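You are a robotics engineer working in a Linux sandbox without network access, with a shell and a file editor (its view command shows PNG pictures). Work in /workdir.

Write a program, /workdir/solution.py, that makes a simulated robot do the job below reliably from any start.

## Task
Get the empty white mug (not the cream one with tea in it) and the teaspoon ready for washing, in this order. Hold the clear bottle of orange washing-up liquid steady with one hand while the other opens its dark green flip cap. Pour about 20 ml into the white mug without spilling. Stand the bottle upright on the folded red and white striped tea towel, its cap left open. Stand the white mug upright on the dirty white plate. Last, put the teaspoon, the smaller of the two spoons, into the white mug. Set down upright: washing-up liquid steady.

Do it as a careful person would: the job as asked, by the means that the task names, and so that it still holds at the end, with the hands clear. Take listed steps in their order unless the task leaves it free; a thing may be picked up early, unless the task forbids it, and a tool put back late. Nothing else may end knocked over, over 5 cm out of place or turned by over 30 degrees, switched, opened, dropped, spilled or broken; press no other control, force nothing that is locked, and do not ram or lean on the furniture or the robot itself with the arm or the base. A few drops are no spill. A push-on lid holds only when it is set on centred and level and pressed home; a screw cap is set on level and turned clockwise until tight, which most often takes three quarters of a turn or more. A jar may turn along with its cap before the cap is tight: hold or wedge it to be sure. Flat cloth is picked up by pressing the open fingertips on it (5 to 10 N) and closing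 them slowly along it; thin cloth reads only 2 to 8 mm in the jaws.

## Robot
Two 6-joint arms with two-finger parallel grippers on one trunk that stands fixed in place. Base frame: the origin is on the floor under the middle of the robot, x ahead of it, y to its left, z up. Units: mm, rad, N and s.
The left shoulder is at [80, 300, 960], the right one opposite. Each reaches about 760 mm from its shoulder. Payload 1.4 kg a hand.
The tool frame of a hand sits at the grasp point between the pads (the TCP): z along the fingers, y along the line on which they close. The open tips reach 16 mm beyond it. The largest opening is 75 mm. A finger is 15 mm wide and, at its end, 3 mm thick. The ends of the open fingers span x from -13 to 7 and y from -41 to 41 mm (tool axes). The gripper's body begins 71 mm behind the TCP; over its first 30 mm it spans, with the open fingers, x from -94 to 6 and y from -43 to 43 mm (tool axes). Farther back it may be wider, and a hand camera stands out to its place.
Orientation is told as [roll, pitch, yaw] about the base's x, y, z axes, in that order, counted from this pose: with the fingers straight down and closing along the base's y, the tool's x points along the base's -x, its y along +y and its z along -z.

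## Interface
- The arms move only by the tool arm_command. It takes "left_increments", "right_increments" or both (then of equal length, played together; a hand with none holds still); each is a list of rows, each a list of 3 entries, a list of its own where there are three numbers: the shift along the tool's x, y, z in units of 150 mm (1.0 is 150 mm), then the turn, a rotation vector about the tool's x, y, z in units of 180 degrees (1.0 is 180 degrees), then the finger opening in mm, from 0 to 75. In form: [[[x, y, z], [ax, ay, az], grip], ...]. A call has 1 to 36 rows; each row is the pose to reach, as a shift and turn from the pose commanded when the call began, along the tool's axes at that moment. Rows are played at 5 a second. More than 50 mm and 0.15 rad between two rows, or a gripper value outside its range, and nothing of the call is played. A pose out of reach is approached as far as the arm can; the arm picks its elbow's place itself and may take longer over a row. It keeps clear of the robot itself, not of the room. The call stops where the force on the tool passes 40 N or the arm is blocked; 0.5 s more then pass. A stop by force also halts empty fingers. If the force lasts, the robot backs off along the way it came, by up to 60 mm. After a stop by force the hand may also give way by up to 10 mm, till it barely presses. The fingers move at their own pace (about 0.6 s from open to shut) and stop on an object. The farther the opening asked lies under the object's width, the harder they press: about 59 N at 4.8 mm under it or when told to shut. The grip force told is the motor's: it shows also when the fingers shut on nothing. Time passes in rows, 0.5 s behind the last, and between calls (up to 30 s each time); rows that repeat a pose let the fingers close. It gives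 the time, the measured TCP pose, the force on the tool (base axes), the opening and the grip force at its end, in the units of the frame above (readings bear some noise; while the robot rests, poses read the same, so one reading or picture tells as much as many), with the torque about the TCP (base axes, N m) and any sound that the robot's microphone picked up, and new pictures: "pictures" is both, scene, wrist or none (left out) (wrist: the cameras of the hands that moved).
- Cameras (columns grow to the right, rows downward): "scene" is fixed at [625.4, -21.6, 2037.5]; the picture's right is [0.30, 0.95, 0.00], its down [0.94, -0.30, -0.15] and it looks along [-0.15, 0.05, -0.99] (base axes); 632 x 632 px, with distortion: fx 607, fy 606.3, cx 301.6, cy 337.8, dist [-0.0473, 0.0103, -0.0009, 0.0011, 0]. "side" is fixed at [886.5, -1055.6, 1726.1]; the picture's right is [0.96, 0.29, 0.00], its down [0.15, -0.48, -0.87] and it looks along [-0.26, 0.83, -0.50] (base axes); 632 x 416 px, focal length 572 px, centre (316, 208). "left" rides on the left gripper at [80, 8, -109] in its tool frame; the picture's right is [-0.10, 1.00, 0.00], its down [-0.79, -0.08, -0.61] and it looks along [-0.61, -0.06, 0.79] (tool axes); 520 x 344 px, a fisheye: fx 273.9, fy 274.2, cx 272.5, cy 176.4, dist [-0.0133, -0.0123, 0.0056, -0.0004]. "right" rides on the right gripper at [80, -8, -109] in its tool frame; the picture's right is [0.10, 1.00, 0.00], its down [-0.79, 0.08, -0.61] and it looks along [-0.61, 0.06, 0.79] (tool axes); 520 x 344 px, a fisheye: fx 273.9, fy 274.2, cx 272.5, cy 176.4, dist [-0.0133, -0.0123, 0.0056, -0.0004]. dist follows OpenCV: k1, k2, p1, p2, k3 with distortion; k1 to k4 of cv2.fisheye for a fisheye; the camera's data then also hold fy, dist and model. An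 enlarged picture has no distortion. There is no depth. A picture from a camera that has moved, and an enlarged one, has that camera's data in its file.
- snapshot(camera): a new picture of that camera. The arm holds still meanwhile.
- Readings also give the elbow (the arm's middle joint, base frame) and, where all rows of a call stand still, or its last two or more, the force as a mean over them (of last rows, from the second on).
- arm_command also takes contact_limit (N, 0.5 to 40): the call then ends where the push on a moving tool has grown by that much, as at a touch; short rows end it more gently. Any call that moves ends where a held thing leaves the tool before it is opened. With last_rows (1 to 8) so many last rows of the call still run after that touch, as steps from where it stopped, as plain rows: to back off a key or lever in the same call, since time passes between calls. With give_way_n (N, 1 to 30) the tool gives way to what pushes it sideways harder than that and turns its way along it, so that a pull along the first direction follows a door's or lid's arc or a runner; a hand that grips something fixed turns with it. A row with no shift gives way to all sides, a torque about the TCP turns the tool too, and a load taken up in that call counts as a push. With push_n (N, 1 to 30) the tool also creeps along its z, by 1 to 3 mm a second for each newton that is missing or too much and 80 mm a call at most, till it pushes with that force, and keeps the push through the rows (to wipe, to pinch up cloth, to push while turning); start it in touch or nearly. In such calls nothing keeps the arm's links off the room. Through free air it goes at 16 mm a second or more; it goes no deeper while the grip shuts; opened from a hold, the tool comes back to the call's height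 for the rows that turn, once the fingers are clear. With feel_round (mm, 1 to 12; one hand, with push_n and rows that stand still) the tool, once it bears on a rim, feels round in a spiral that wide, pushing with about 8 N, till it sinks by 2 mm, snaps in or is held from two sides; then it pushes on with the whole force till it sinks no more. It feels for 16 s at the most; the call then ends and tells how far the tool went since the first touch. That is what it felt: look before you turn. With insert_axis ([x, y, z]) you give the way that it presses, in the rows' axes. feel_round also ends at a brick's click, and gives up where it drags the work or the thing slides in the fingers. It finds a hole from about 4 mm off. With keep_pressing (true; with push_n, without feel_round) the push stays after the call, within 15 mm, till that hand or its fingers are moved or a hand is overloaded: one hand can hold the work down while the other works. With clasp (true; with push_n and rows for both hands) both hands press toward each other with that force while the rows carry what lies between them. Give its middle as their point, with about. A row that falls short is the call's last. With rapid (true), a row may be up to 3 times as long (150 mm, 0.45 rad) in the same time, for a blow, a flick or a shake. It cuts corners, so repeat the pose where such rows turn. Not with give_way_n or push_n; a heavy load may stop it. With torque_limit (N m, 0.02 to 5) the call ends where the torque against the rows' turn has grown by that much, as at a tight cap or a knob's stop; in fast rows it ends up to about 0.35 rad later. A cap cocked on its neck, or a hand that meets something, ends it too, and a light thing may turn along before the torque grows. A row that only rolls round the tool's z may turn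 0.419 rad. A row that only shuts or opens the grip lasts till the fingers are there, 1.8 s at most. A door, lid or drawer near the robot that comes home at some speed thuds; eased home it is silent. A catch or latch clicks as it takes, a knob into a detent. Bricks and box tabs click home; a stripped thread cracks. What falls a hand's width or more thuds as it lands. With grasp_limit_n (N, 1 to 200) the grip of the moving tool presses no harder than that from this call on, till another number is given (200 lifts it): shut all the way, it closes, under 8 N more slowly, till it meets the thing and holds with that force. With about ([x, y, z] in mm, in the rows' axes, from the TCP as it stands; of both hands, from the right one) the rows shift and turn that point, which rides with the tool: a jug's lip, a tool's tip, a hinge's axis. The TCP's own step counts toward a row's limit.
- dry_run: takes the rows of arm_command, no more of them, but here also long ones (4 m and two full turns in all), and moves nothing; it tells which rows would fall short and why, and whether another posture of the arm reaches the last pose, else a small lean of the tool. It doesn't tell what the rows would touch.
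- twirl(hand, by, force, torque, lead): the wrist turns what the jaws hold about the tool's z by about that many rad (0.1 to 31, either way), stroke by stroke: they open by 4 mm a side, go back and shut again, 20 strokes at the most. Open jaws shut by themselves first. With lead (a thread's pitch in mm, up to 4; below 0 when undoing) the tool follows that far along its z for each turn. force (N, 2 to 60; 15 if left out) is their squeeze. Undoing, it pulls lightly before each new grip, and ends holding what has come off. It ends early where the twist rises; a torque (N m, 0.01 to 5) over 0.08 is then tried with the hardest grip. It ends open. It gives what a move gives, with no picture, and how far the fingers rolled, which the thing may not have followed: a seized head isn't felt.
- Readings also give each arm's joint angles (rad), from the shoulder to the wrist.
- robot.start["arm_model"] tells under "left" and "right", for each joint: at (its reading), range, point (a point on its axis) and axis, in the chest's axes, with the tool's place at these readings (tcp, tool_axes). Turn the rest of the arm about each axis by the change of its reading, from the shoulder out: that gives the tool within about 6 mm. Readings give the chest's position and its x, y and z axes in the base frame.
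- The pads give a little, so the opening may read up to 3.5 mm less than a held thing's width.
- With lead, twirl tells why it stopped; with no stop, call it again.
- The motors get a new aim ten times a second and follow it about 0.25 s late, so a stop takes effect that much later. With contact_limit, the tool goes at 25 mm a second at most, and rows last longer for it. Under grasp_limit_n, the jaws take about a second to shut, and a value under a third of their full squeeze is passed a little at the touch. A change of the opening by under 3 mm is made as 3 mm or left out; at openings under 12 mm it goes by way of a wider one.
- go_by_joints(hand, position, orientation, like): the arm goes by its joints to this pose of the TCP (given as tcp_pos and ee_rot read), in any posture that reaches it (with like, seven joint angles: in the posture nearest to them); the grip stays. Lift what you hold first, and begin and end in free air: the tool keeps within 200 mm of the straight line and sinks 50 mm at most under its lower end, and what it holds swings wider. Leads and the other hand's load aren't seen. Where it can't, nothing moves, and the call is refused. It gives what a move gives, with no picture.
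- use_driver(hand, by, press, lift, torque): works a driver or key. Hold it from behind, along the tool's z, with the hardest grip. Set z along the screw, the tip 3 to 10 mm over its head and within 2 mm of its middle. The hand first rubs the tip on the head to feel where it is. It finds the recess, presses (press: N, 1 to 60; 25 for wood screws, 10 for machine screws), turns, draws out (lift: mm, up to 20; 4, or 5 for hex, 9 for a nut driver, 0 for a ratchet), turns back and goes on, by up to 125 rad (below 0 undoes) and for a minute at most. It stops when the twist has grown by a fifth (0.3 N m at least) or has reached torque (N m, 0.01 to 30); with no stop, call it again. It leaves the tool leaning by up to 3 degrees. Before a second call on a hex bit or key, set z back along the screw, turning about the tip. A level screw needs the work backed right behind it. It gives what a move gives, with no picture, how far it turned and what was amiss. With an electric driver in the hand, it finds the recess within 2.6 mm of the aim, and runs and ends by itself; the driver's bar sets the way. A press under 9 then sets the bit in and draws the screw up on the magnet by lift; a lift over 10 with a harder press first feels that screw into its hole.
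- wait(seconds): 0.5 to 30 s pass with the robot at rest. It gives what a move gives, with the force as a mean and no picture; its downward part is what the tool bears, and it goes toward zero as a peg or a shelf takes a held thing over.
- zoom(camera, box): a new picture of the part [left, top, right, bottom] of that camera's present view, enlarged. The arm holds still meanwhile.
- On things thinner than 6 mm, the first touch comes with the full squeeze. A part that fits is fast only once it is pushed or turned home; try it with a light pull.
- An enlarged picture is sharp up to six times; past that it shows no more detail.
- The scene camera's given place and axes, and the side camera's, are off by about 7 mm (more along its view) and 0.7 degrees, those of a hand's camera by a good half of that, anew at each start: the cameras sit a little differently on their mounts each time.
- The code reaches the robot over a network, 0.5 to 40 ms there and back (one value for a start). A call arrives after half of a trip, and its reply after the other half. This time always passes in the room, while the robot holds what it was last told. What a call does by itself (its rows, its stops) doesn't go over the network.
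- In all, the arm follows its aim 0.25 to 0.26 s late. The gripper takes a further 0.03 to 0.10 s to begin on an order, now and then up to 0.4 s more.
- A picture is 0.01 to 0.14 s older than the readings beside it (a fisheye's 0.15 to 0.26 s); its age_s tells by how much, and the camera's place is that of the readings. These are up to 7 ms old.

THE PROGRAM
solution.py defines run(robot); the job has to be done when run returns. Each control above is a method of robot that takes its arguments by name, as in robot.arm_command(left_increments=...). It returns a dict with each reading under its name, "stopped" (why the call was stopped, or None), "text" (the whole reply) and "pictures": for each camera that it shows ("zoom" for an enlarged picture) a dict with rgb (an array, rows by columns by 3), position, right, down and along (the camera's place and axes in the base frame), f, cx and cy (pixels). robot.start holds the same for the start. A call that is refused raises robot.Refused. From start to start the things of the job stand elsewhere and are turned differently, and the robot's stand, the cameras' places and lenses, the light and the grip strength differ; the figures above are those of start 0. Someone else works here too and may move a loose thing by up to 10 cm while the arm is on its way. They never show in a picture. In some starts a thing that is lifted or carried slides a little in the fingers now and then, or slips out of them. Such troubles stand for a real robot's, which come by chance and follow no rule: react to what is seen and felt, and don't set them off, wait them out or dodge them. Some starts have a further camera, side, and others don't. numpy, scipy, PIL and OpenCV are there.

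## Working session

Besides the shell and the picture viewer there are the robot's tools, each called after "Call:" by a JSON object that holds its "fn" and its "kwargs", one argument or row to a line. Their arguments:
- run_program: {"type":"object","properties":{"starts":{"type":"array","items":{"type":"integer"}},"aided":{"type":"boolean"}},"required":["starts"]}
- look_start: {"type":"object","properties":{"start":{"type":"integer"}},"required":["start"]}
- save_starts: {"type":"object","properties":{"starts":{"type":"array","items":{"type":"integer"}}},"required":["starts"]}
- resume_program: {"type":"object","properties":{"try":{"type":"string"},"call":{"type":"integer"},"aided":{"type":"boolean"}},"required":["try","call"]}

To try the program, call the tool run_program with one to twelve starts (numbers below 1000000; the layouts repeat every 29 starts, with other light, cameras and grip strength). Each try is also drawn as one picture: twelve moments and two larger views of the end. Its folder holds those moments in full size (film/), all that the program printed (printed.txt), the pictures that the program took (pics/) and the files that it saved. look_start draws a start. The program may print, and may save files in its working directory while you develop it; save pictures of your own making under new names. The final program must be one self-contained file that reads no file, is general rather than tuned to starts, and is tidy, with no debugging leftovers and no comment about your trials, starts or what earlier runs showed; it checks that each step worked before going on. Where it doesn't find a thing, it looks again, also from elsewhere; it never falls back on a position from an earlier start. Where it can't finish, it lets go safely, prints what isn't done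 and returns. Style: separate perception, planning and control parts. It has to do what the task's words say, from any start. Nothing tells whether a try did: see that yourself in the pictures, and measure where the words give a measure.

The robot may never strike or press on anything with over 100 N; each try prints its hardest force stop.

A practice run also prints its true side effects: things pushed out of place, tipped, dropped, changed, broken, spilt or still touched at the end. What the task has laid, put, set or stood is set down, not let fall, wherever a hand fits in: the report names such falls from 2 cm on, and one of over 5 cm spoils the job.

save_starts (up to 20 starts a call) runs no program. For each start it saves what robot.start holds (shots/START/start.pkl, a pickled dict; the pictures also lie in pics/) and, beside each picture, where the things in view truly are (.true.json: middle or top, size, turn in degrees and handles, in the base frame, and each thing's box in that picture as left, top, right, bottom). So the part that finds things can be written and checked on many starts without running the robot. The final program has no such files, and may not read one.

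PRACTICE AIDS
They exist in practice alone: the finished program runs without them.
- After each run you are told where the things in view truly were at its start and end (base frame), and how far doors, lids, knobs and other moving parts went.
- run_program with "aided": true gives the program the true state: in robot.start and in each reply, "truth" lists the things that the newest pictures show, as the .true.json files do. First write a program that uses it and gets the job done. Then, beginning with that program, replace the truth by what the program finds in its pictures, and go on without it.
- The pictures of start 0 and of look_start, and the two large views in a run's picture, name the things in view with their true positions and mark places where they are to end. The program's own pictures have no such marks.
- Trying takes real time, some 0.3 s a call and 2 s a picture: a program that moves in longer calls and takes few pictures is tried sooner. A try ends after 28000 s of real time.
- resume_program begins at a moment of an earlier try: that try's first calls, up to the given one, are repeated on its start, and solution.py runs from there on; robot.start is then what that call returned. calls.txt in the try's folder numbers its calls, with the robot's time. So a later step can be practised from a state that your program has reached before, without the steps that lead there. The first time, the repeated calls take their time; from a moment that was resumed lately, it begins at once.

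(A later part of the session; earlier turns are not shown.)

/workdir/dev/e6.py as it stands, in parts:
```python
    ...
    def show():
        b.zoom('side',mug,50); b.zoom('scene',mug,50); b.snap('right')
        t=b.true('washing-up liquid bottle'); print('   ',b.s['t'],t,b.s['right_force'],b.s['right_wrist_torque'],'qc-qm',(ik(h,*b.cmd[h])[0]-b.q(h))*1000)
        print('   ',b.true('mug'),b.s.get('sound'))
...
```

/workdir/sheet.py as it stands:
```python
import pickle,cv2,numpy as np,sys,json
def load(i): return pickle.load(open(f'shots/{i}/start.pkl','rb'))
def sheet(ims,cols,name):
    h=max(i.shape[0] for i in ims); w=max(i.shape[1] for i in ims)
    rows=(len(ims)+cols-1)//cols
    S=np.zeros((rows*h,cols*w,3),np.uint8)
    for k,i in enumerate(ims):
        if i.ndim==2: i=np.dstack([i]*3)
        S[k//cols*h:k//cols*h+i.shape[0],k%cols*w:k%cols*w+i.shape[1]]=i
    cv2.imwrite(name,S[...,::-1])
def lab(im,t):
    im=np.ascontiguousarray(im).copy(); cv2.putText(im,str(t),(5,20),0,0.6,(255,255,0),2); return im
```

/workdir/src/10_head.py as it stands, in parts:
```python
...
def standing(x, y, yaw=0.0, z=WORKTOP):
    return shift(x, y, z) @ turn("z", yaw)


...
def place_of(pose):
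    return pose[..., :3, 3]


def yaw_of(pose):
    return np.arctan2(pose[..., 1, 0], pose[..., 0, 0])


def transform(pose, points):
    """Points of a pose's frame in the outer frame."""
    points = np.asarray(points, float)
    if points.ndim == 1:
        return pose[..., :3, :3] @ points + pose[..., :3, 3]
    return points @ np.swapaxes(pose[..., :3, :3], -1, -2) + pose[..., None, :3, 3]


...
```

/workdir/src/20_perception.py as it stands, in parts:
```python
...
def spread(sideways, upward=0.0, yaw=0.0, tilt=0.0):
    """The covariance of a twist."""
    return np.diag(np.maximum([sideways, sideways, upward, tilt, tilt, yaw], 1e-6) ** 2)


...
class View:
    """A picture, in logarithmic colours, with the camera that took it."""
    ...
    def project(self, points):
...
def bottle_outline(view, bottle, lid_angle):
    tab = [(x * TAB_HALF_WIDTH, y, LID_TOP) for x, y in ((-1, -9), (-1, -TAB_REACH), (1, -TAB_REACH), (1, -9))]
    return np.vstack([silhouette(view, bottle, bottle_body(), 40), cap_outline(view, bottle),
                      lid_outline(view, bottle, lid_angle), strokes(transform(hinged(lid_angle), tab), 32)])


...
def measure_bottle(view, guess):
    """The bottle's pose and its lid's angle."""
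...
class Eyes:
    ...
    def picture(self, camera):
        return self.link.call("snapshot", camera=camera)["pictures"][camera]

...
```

View /workdir/view/a.png

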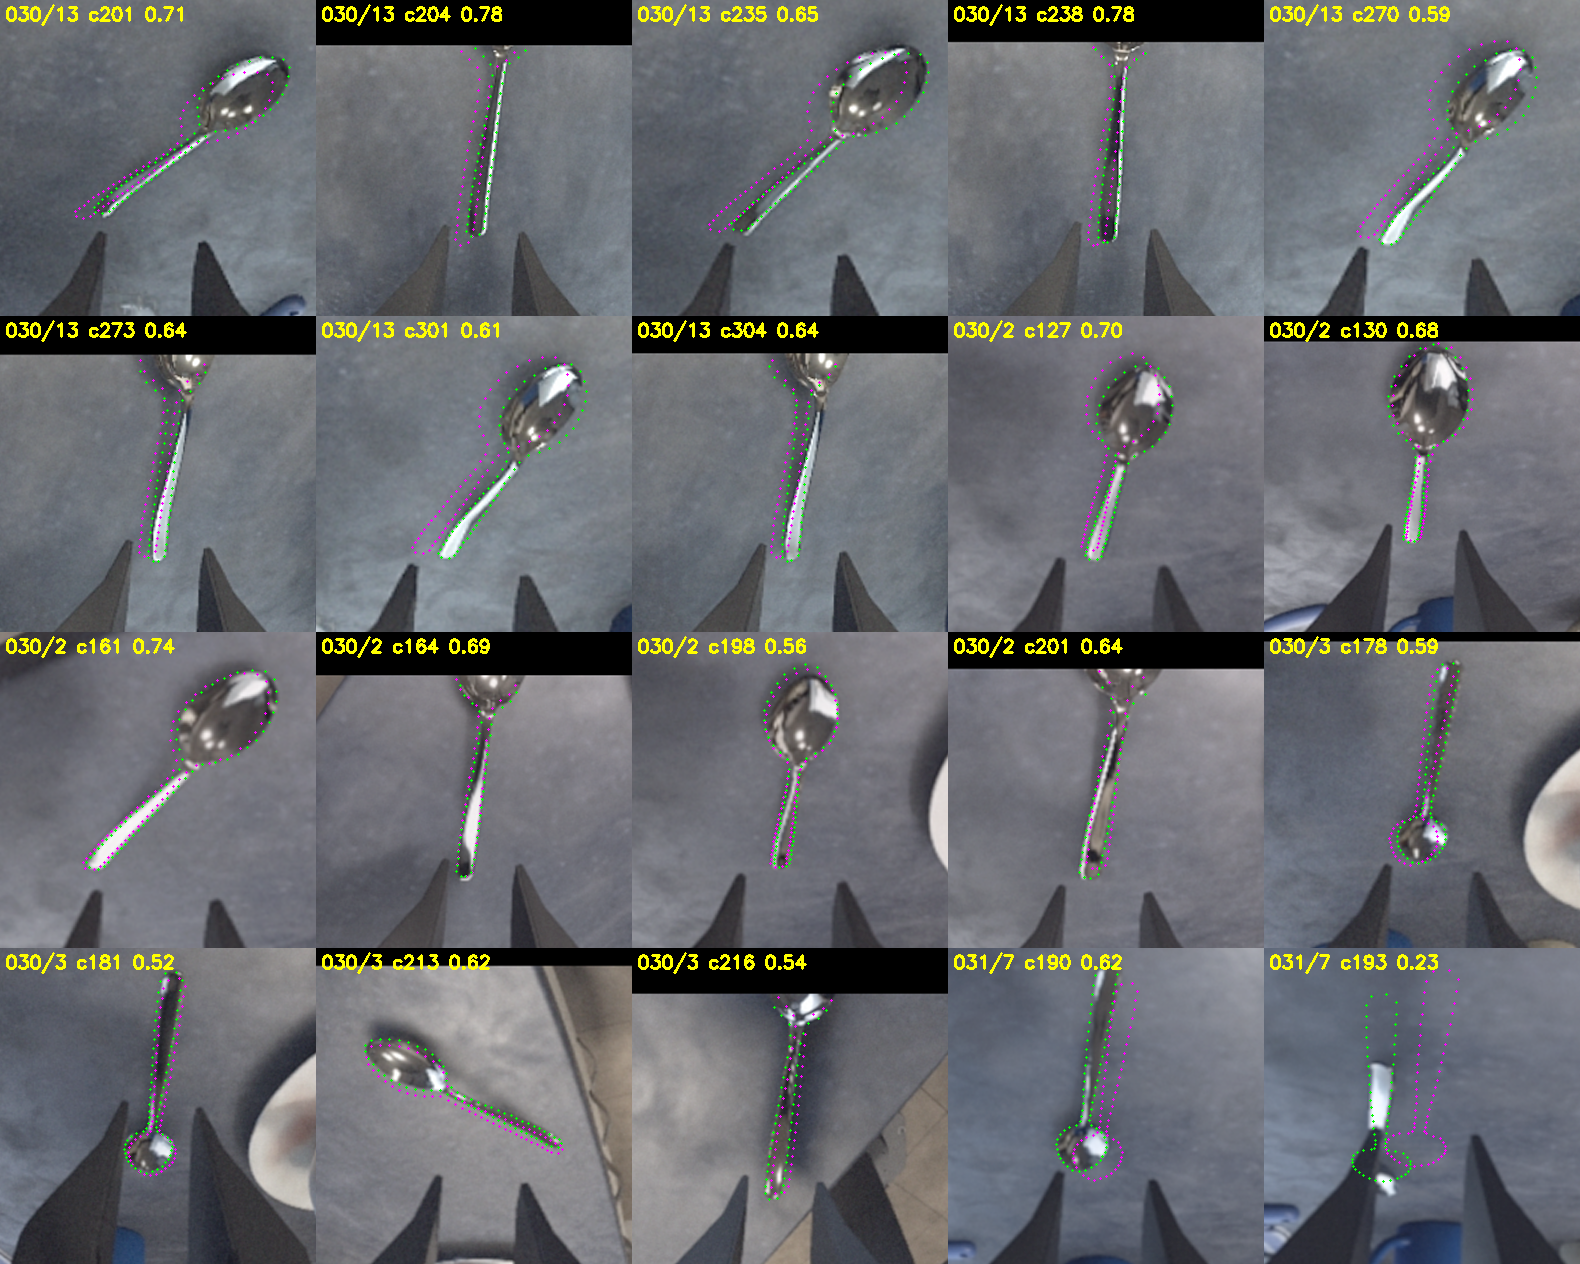

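```bash
cd /workdir && grep -n "touch_down<grip\|fingers<grip" runs/031_start7/trace.txt | tail -9 | cut -c1-260; cat dev/s1.py; cat > solution.py <<'E'
import numpy as np
def run(robot):
    def go(dz,n,**k):
        r=robot.arm_command(right_increments=[[[-dz*(i+1)/n/150,0,0],[0,0,0],0] for i in range(n)],**k)
        print(dz,n,r['t'],r['right_tcp_pos'],r['right_force'],r['right_opening'],r['stopped']); return r
    print(robot.start['t'],robot.start['right_tcp_pos'])
    go(-70,14); go(10,3)
    go(-70,35); go(10,3)
    go(-70,7); go(10,3)
    go(-30,3); go(-5,5); go(-5,5);go(-5,5);go(-5,5);go(-5,5);go(-5,5);go(-5,5)
E
```

```text
111:168 241.3 l 3 fingers<grip<hold<stand<<lambda> at [418.7 281.1 987.5] y-44 p40 lag [-1.4 -0.3 -3.4] [-0.2  0.2  0.5 -0.2 -0.3  0.1] q [ -9  -4 116  33  51 -42] w 0.0 b [-0.  -0.1 -0.   0.  -0.2 -0.1] F [-0.8 -0.7  3.3] gap 7.6  
123:187 265.9 r 3 fingers<grip<hold<put_spoon_in<run at [ 324.4 -300.2 1171.7] y0 p22 lag [-1.3  0.5 -1.2] [ 0.3 -0.  -0.1  0.5  0.4  0.2] q [  0 -40 109  42  89   0] w 0.0 b [-0.2  0.4  0.1 -0.1 -0.2 -0.1] F [0.2 0.7 0.3] gap 27.4  
133:213 298.1 r 3 fingers<grip<hold<put_spoon_in<run at [ 321.8 -300.7 1179.5] y0 p21 lag [ 1.4  0.6 -1.3] [ 0.3 -0.1  0.6 -0.7  0.3  0.1] q [  0 -40 108  43  89   0] w 0.0 b [ 0.2  0.3  0.  -0.1  0.2  0.1] F [-0.4  0.3  1.4] gap 27.4  
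140:224 309.3 r 5 glide<touch_down<grip at [ 517.8 -297.8  934.4] y-7 p51 lag [-1.2 -0.  -6.2] [ 0.1  0.4  0.7 -0.6  0.2 -0.2] q [ 1 17 99 24 95  4] w 0.0 b [-0.  -0.1 -0.2  0.1  0.  -0. ] F [ 0.7 -0.2  3.4] gap 27.4  
141:225 310.4 r 3 touch_down<grip<hold at [ 517.6 -297.2  929.4] y-6 p51 lag [-0.8  2.  -6.3] [ 0.1  0.7  0.3 -0.2 -0.4  0.2] q [  1  17 101  23  95   4] w 0.0 b [-0.  -0.1 -0.2  0.1  0.  -0. ] F [ 0.2 -0.9  2.1] gap 27.4  
142:226 311.5 r 3 touch_down<grip<hold at [ 517.5 -297.   925.2] y-6 p51 lag [-0.8  1.2 -7. ] [ 0.1  0.7  0.3 -0.4 -0.2 -0.2] q [  1  18 101  22  95   4] w 0.0 b [-0.  -0.1 -0.2  0.1  0.  -0. ] F [0.5 0.2 1.6] gap 27.4  
143:227 312.6 r 3 touch_down<grip<hold at [ 518.5 -297.5  924.3] y-6 p51 lag [ -1.8   0.3 -11.1] [ 0.1  1.1  0.7 -0.6  0.2  0.2] q [  1  18 102  21  95   4] w 0.0 b [-0.  -0.1 -0.2  0.1  0.  -0. ] F [2.3 0.7 4.5] gap 27.4  
144:228 313.7 r 3 glide<touch_down<grip at [ 518.7 -297.2  923.9] y-7 p51 lag [  0.1   0.3 -13.2] [ 0.1  1.1  1.5 -2.3  0.1 -0. ] q [  1  18 102  21  95   5] w 0.0 b [-0.  -0.1 -0.2  0.1  0.  -0. ] F [ 0.6 -0.5  7.8] gap 27.3  
145:229 315.1 r 3 fingers<grip<hold<put_spoon_in<run at [ 521.  -298.5  923.4] y-7 p50 lag [ -2.2   1.6 -12.7] [ 0.1  1.2  0.8 -0.7 -0.3  0.2] q [  1  17 103  19  96   5] w 0.0 b [-0.  -0.1 -0.2  0.1  0.  -0. ] F [-0.2 -0.4  3.9] gap 6.2  
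_und=Job.undone
Job.undone=lambda self:[s for s in _und(self) if 'plate' in s[0] or 'spoon' in s[0]]
_grip=Job.grip
def grip(self,arm,name,grasp):
    if name!='spoon': return _grip(self,arm,name,grasp)
    def hand(): return self.scene.poses[name] @ grasp
    arm.fingers(OPENING[name]); self.look_at(arm, name, hand()); self.go(arm, poised(name, hand())); self.eyes.sight(arm, name); arm.settle(poised(name, hand()))
    say('spoon grasp x%d s%d'%(transform(grasp@TIP_CORNER,[0,0,0])[0],np.degrees(np.arcsin(grasp[2,1]))),hd(hand()))
    h=hand(); a=arm.model.solve(straight(arm.pose,shift(z=8)@h))[0]; arm.follow(a,GENTLE)
    for dz in (2,-4,-10,-16,-22):
        arm.follow(arm.model.solve(np.array([shift(z=dz+6)@h,shift(z=dz)@h]))[0],GENTLE,free=False)
        say(dz,place_of(arm.pose@TIP_CORNER-h@TIP_CORNER),np.array(self.link.readings[arm.side+'_force']))
    arm.fingers(0); say('after',place_of(arm.pose@TIP_CORNER-h@TIP_CORNER),np.array(self.link.readings[arm.side+'_force']))
    self.eyes.picture(arm.side)
    arm.held, arm.grasp, arm.lifted = name, grasp, False
Job.grip=grip
def inhand(self,arm,what):
    self.eyes.picture(arm.side); v=self.eyes.close_up(place_of(arm.pose),140); P=arm.pose@inverse(arm.grasp); o=arm.model.offset
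    say(what,'gap',arm.gap,'model',place_of(P@shift(z=7))-o,'yaw %d tilt %d'%(np.degrees(yaw_of(P)),np.degrees(np.arccos(P[2,2]))),T('spoon'))
def put(self):
    arm, way = self.hold("spoon", self.planner.insert)
    over, inside = spoon_in_mug(self.scene.poses["mug"], *way) @ arm.grasp
    self.lift(arm); inhand(self,arm,'lifted')
    self.go(arm, over); arm.settle(over); inhand(self,arm,'over')
    arm.glide(inside, GENTLE, free=False); inhand(self,arm,'inside')
    arm.fingers(OPENING["spoon"]); arm.held = None
    arm.glide(poised("spoon in mug", inside)); self.go(arm, PARKED); self.spoon_in = True
    self.eyes.close_up(transform(self.scene.poses['mug'],[0,0,90])); say(T('spoon'),T('mug'))
Job.put_spoon_in=put
```

Call:
{"fn": "resume_program", "kwargs": {
  "try": "030_start7",
  "call": 67,
  "aided": true
}}

```text
start 7: the program ran to its end; ended at 124 s after 14 calls; force stops 0; side effects: washing up liquid is still touched; picture: runs/034_start7/film.png
truly, at the start (base frame, mm): washing-up liquid bottle middle [470.0, 174.0, 1007.0], turned -61.0 degrees; flip lid middle [469.0, 173.0, 1118.0], turned to -0.0 degrees (shut 0.0, open 150.0); mug middle [437.0, 323.0, 947.0], turned 106.0 degrees; folded tea towel middle [780.0, 116.0, 908.0], turned 69.0 degrees; side plate middle [530.0, -20.0, 910.0], turned -90.0 degrees; teaspoon middle [497.0, -281.0, 907.0], turned -3.0 degrees; cutlery drawer middle [609.0, 250.0, 754.0], slid to 0.0 (shut 0.0, open 400.0); tumbler middle [600.0, -470.0, 946.0], turned -90.0 degrees; food cupboard door middle [424.0, -251.0, 503.0], turned to 0.0 degrees (shut 0.0, open 100.0); utensil drawer middle [608.0, 250.0, 600.0], slid to 0.0 (shut 0.0, open 400.0); mug middle [740.0, -270.0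, 947.0], turned -125.0 degrees
truly, at the end (base frame, mm): washing-up liquid bottle middle [517.0, 232.0, 1031.0], turned -126.0 degrees; flip lid middle [491.0, 209.0, 1136.0], turned to -0.0 degrees (shut 0.0, open 150.0); mug middle [437.0, 323.0, 947.0], turned 106.0 degrees; folded tea towel middle [780.0, 116.0, 908.0], turned 69.0 degrees; side plate middle [530.0, -20.0, 910.0], turned -90.0 degrees; teaspoon middle [497.0, -281.0, 907.0], turned -3.0 degrees; cutlery drawer middle [609.0, 250.0, 754.0], slid to 0.0 (shut 0.0, open 400.0); cereal bowl middle [815.0, 315.0, 934.0], turned -90.0 degrees; spoon middle [755.0, 435.0, 909.0], turned -16.0 degrees; mug middle [780.0, -110.0, 947.0], turned -70.0 degrees; fork middle [775.0, 525.0, 911.0], turned 18.0 degrees
truly, parts that move: flip lid turns from 0 (shut) to 150 (open) degrees: -0 at the start, -0 to 0.3 on the way, -0 at the end; cutlery drawer slides from 0 (shut) to 400 (open) mm: 0 at the start, 0 to 0 on the way, 0 at the end; food cupboard door turns from 0 (shut) to 100 (open) degrees: 0 at the start, 0 to 0 on the way, 0 at the end; utensil drawer slides from 0 (shut) to 400 (open) mm: 0 at the start, 0 to 0 on the way, 0 at the end
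96.0 [475.2, 197.6, 1052.0]
-70 14 99.4 [477.6, 202.2, 1048.7] [-3.4, -3.9, 4.0] 45.5 None
10 3 100.5 [478.0, 201.9, 1049.2] [-1.3, -1.1, 2.6] 45.5 None
-70 35 108.0 [481.4, 206.6, 1045.0] [-9.1, -10.5, 17.1] 45.5 None
10 3 109.1 [482.0, 206.8, 1046.2] [-3.0, -3.6, 12.1] 45.5 None
-70 7 111.5 [482.0, 206.9, 1066.0] [-4.3, -4.7, 2.1] 45.5 stopped in row 7 (right hand): the arm was blocked (hand on something outside); the commanded pose is now the measured one
10 3 112.6 [483.1, 207.4, 1066.0] [5.4, 6.6, -1.9] 45.5 None
-30 3 113.8 [489.7, 215.1, 1065.3] [-8.3, -9.6, 7.5] 45.5 None
-5 5 115.3 [491.3, 217.2, 1066.1] [-5.6, -6.9, 6.5] 45.5 None
-5 5 116.8 [491.3, 217.7, 1066.6] [-6.9, -7.1, 7.3] 45.5 None
-5 5 118.3 [492.1, 218.5, 1066.9] [-5.8, -7.1, 8.3] 45.5 None
-5 5 119.8 [493.8, 220.0, 1067.5] [-6.5, -7.1, 7.2] 45.5 None
-5 5 121.3 [493.8, 220.7, 1067.8] [-6.5, -8.1, 8.8] 45.5 None
-5 5 122.8 [495.7, 222.8, 1068.0] [-9.4, -9.8, 10.6] 45.5 None
-5 5 124.3 [496.6, 224.0, 1068.3] [-6.4, -7.8, 8.8] 45.5 None
```

```bash
cd /workdir && export PYTHONPATH=$PYTHONPATH:. && cat >> dev/show.py <<'E'
def pic(f):
    import json
    d=json.load(open('runs/'+f+'.json')); d['rgb']=np.ascontiguousarray(cv2.imread('runs/'+f+'.png')[...,::-1])
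    for k in ('position','right','down','along'): d[k]=np.array(d[k])
    return d
E
cat > /tmp/t.py <<'E'
__name__='x'
exec(open('dev/show.py').read())
ims=[]
for f,g in (('030_start13/pics/096_zoom',standing(481,97,rad(115))),('030_start13/pics/113_zoom',standing(509,81,rad(-173))),('030_start2/pics/061_zoom',standing(471,248,rad(99))),('031_start7/pics/099_zoom',standing(516,150,rad(-88)))):
    v=View(pic(f)); s=measure_bottle(v,g); print(f,s.score,np.degrees(s.lid),np.degrees(yaw_of(s.pose)))
    g2=standing(*place_of(s.pose)[:2],yaw_of(g))
    for lid in (0,45,85,115,130,145):
        t=v.fit(bottle_outline(v,g2,rad(lid)),g2,spread(2,yaw=.08)); print('  ',lid,round(t.score,2),end='')
    print()
    for P,l in ((s.pose,s.lid),(t.pose,rad(145))):
        im=v.picture['rgb'].copy()
        for p in v.project(transform(P,bottle_outline(v,P,l)[:,0])): cv2.circle(im,tuple(np.int32(p)),1,(0,255,0),-1)
        ims.append(cv2.resize(np.uint8(255*(im/255)**.7),(450,450)))
sheet(ims,4,'view/a.png')
E
python3 /tmp/t.py
```

```text
Traceback (most recent call last):
  File "/tmp/t.py", line 5, in <module>
    v=View(pic(f)); s=measure_bottle(v,g); print(f,s.score,np.degrees(s.lid),np.degrees(yaw_of(s.pose)))
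           ~~~^^^
  File "<string>", line 21, in pic
FileNotFoundError: [Errno 2] No such file or directory: 'runs/030_start13/pics/096_zoom.json'
```

View /workdir/view/a.png

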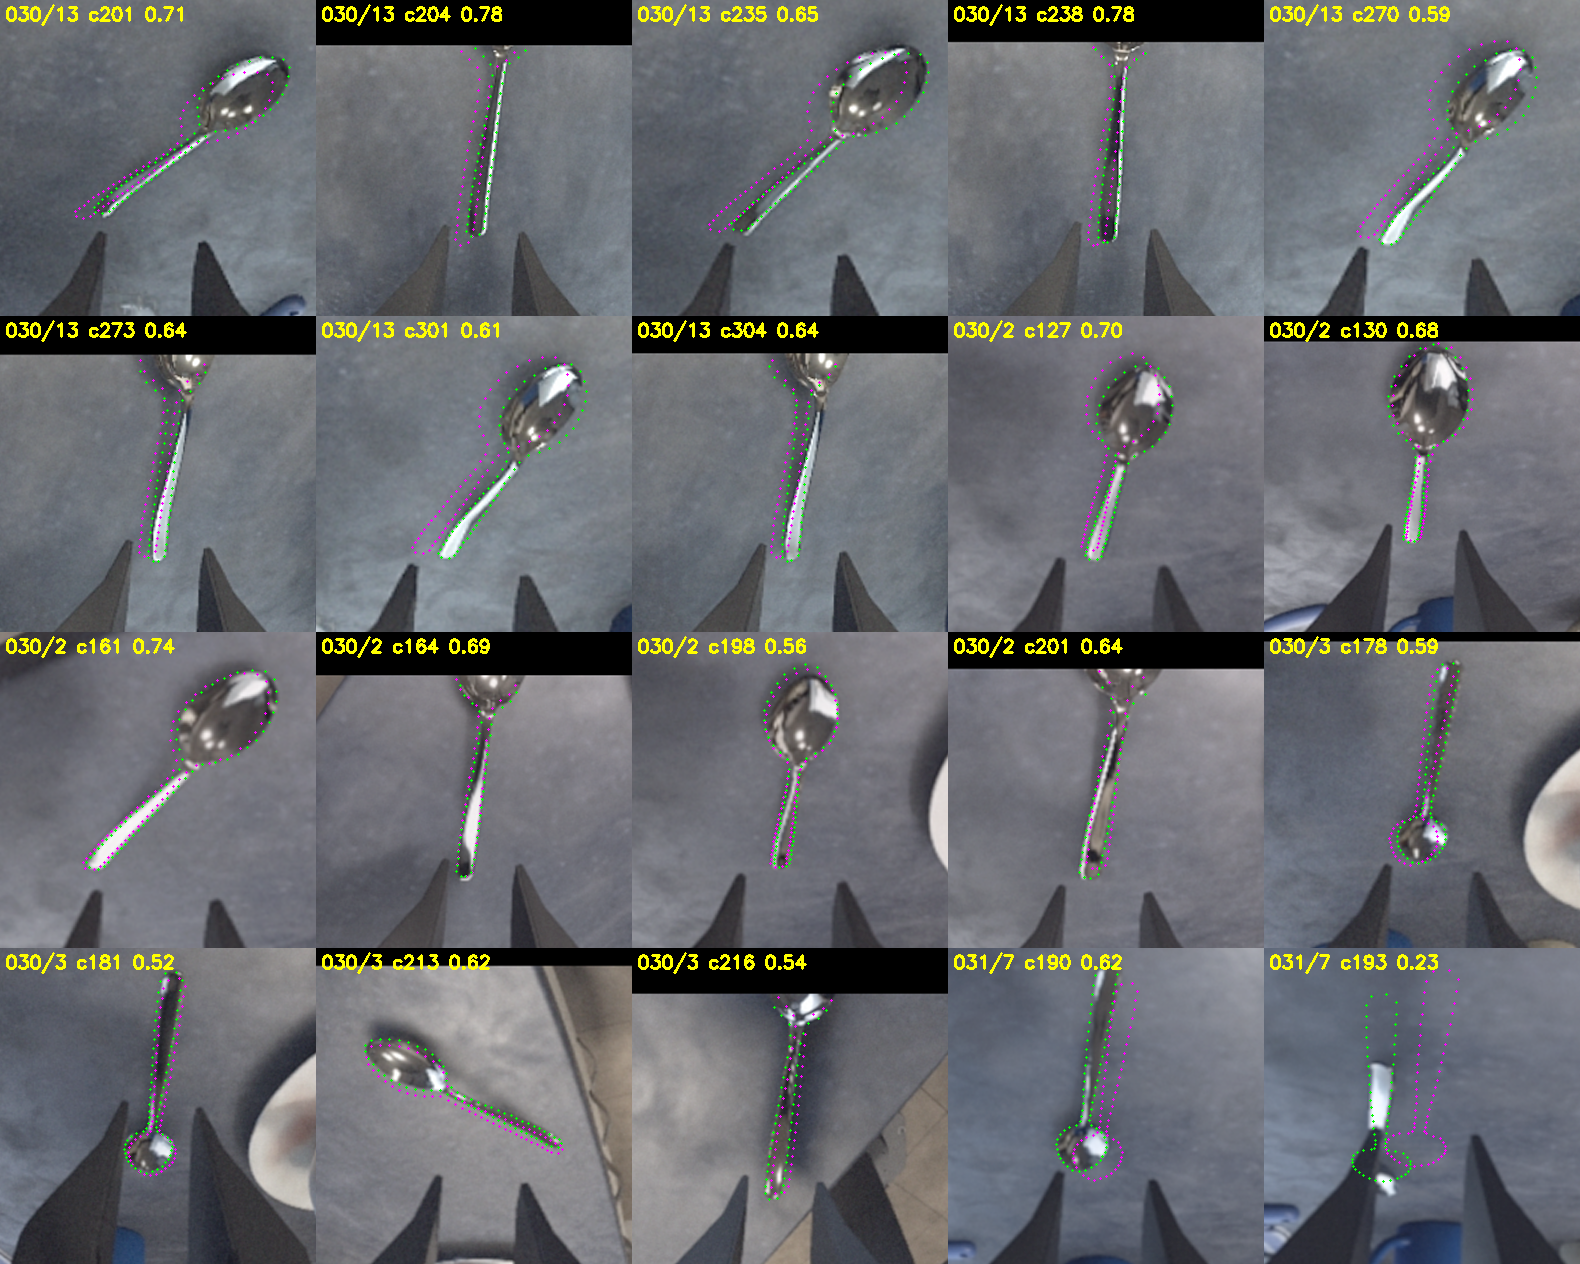

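```bash
cd /workdir && export PYTHONPATH=$PYTHONPATH:. && sed -i 's/096_zoom/097_zoom/;s/113_zoom/114_zoom/;s/061_zoom/062_zoom/;s/099_zoom/100_zoom/' /tmp/t.py && python3 /tmp/t.py
```

```text
Traceback (most recent call last):
  File "/tmp/t.py", line 5, in <module>
    v=View(pic(f)); s=measure_bottle(v,g); print(f,s.score,np.degrees(s.lid),np.degrees(yaw_of(s.pose)))
           ~~~^^^
  File "<string>", line 21, in pic
FileNotFoundError: [Errno 2] No such file or directory: 'runs/030_start13/pics/097_zoom.json'
```

```bash
cd /workdir && ls runs/030_start13/pics/*.png | xargs -n1 basename | tr '\n' ' '; echo; ls runs/030_start2/pics/*zoom.png runs/031_start7/pics/*zoom.png | xargs -n1 basename | tr '\n' ' '
```

```text
000_left.png 000_right.png 000_scene.png 000_side.png 006_scene.png 007_zoom.png 008_zoom.png 009_zoom.png 010_zoom.png 015_left.png 020_right.png 026_right.png 030_zoom.png 036_zoom.png 057_scene.png 058_zoom.png 059_zoom.png 060_zoom.png 061_zoom.png 066_left.png 070_left.png 076_left.png 098_right.png 101_zoom.png 106_zoom.png 117_zoom.png 135_scene.png 136_zoom.png 137_zoom.png 138_zoom.png 139_zoom.png 140_zoom.png 143_left.png 148_right.png 154_left.png 157_left.png 161_left.png 169_scene.png 171_zoom.png 177_zoom.png 179_scene.png 191_scene.png 192_zoom.png 193_zoom.png 194_zoom.png 195_zoom.png 199_left.png 202_left.png 212_scene.png 223_scene.png 224_zoom.png 225_zoom.png 226_zoom.png 227_zoom.png 228_zoom.png 232_right.png 235_right.png 248_scene.png 249_zoom.png 250_zoom.png 251_zoom.png 252_zoom.png 253_zoom.png 254_zoom.png 257_left.png 262_right.png 264_zoom.png 268_right.png 271_right.png 285_scene.png 286_zoom.png 287_zoom.png 288_zoom.png 289_zoom.png 290_zoom.png 291_zoom.png 294_left.png 299_right.png 301_zoom.png 305_right.png 308_right.png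 319_scene.png 320_zoom.png 321_zoom.png 322_zoom.png 323_zoom.png 324_zoom.png 327_left.png 331_right.png 333_zoom.png 338_right.png 341_right.png 
007_zoom.png 008_zoom.png 009_zoom.png 010_zoom.png 057_zoom.png 062_zoom.png 075_zoom.png 082_zoom.png 089_zoom.png 105_zoom.png 106_zoom.png 107_zoom.png 108_zoom.png 142_zoom.png 143_zoom.png 144_zoom.png 145_zoom.png 146_zoom.png 179_zoom.png 180_zoom.png 181_zoom.png 182_zoom.png 183_zoom.png 208_zoom.png 209_zoom.png 210_zoom.png 211_zoom.png 212_zoom.png 213_zoom.png 223_zoom.png 251_zoom.png 252_zoom.png 253_zoom.png 007_zoom.png 008_zoom.png 009_zoom.png 010_zoom.png 029_zoom.png 035_zoom.png 059_zoom.png 060_zoom.png 061_zoom.png 062_zoom.png 103_zoom.png 108_zoom.png 120_zoom.png 138_zoom.png 139_zoom.png 140_zoom.png 141_zoom.png 162_zoom.png 167_zoom.png 181_zoom.png 182_zoom.png 183_zoom.png 184_zoom.png 211_zoom.png 212_zoom.png 213_zoom.png 214_zoom.png 215_zoom.png 228_zoom.png 229_zoom.png 230_zoom.png 231_zoom.png 232_zoom.png 233_zoom.png 243_zoom.png 274_zoom.png 275_zoom.png 276_zoom.png 
```

```bash
cd /workdir && export PYTHONPATH=$PYTHONPATH:. && sed -i 's/097_zoom/117_zoom/;s/114_zoom/136_zoom/;s/062_zoom/075_zoom/;s/100_zoom/120_zoom/' /tmp/t.py && python3 /tmp/t.py
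```

```text
030_start13/pics/117_zoom 0.5885196865785642 85.0 -68.32554331817134
   0 0.39   45 0.37   85 0.38   115 0.35   130 0.42   145 0.49
030_start13/pics/136_zoom 0.4790315372538924 145.0 -175.3221110617516
   0 0.35   45 0.36   85 0.36   115 0.37   130 0.45   145 0.48
030_start2/pics/075_zoom 0.452649068666805 145.0 99.70951797278164
   0 0.36   45 0.32   85 0.34   115 0.4   130 0.51   145 0.45
031_start7/pics/120_zoom 0.48188980744936116 145.0 -88.71433999102686
   0 0.32   45 0.33   85 0.34   115 0.33   130 0.42   145 0.48
```

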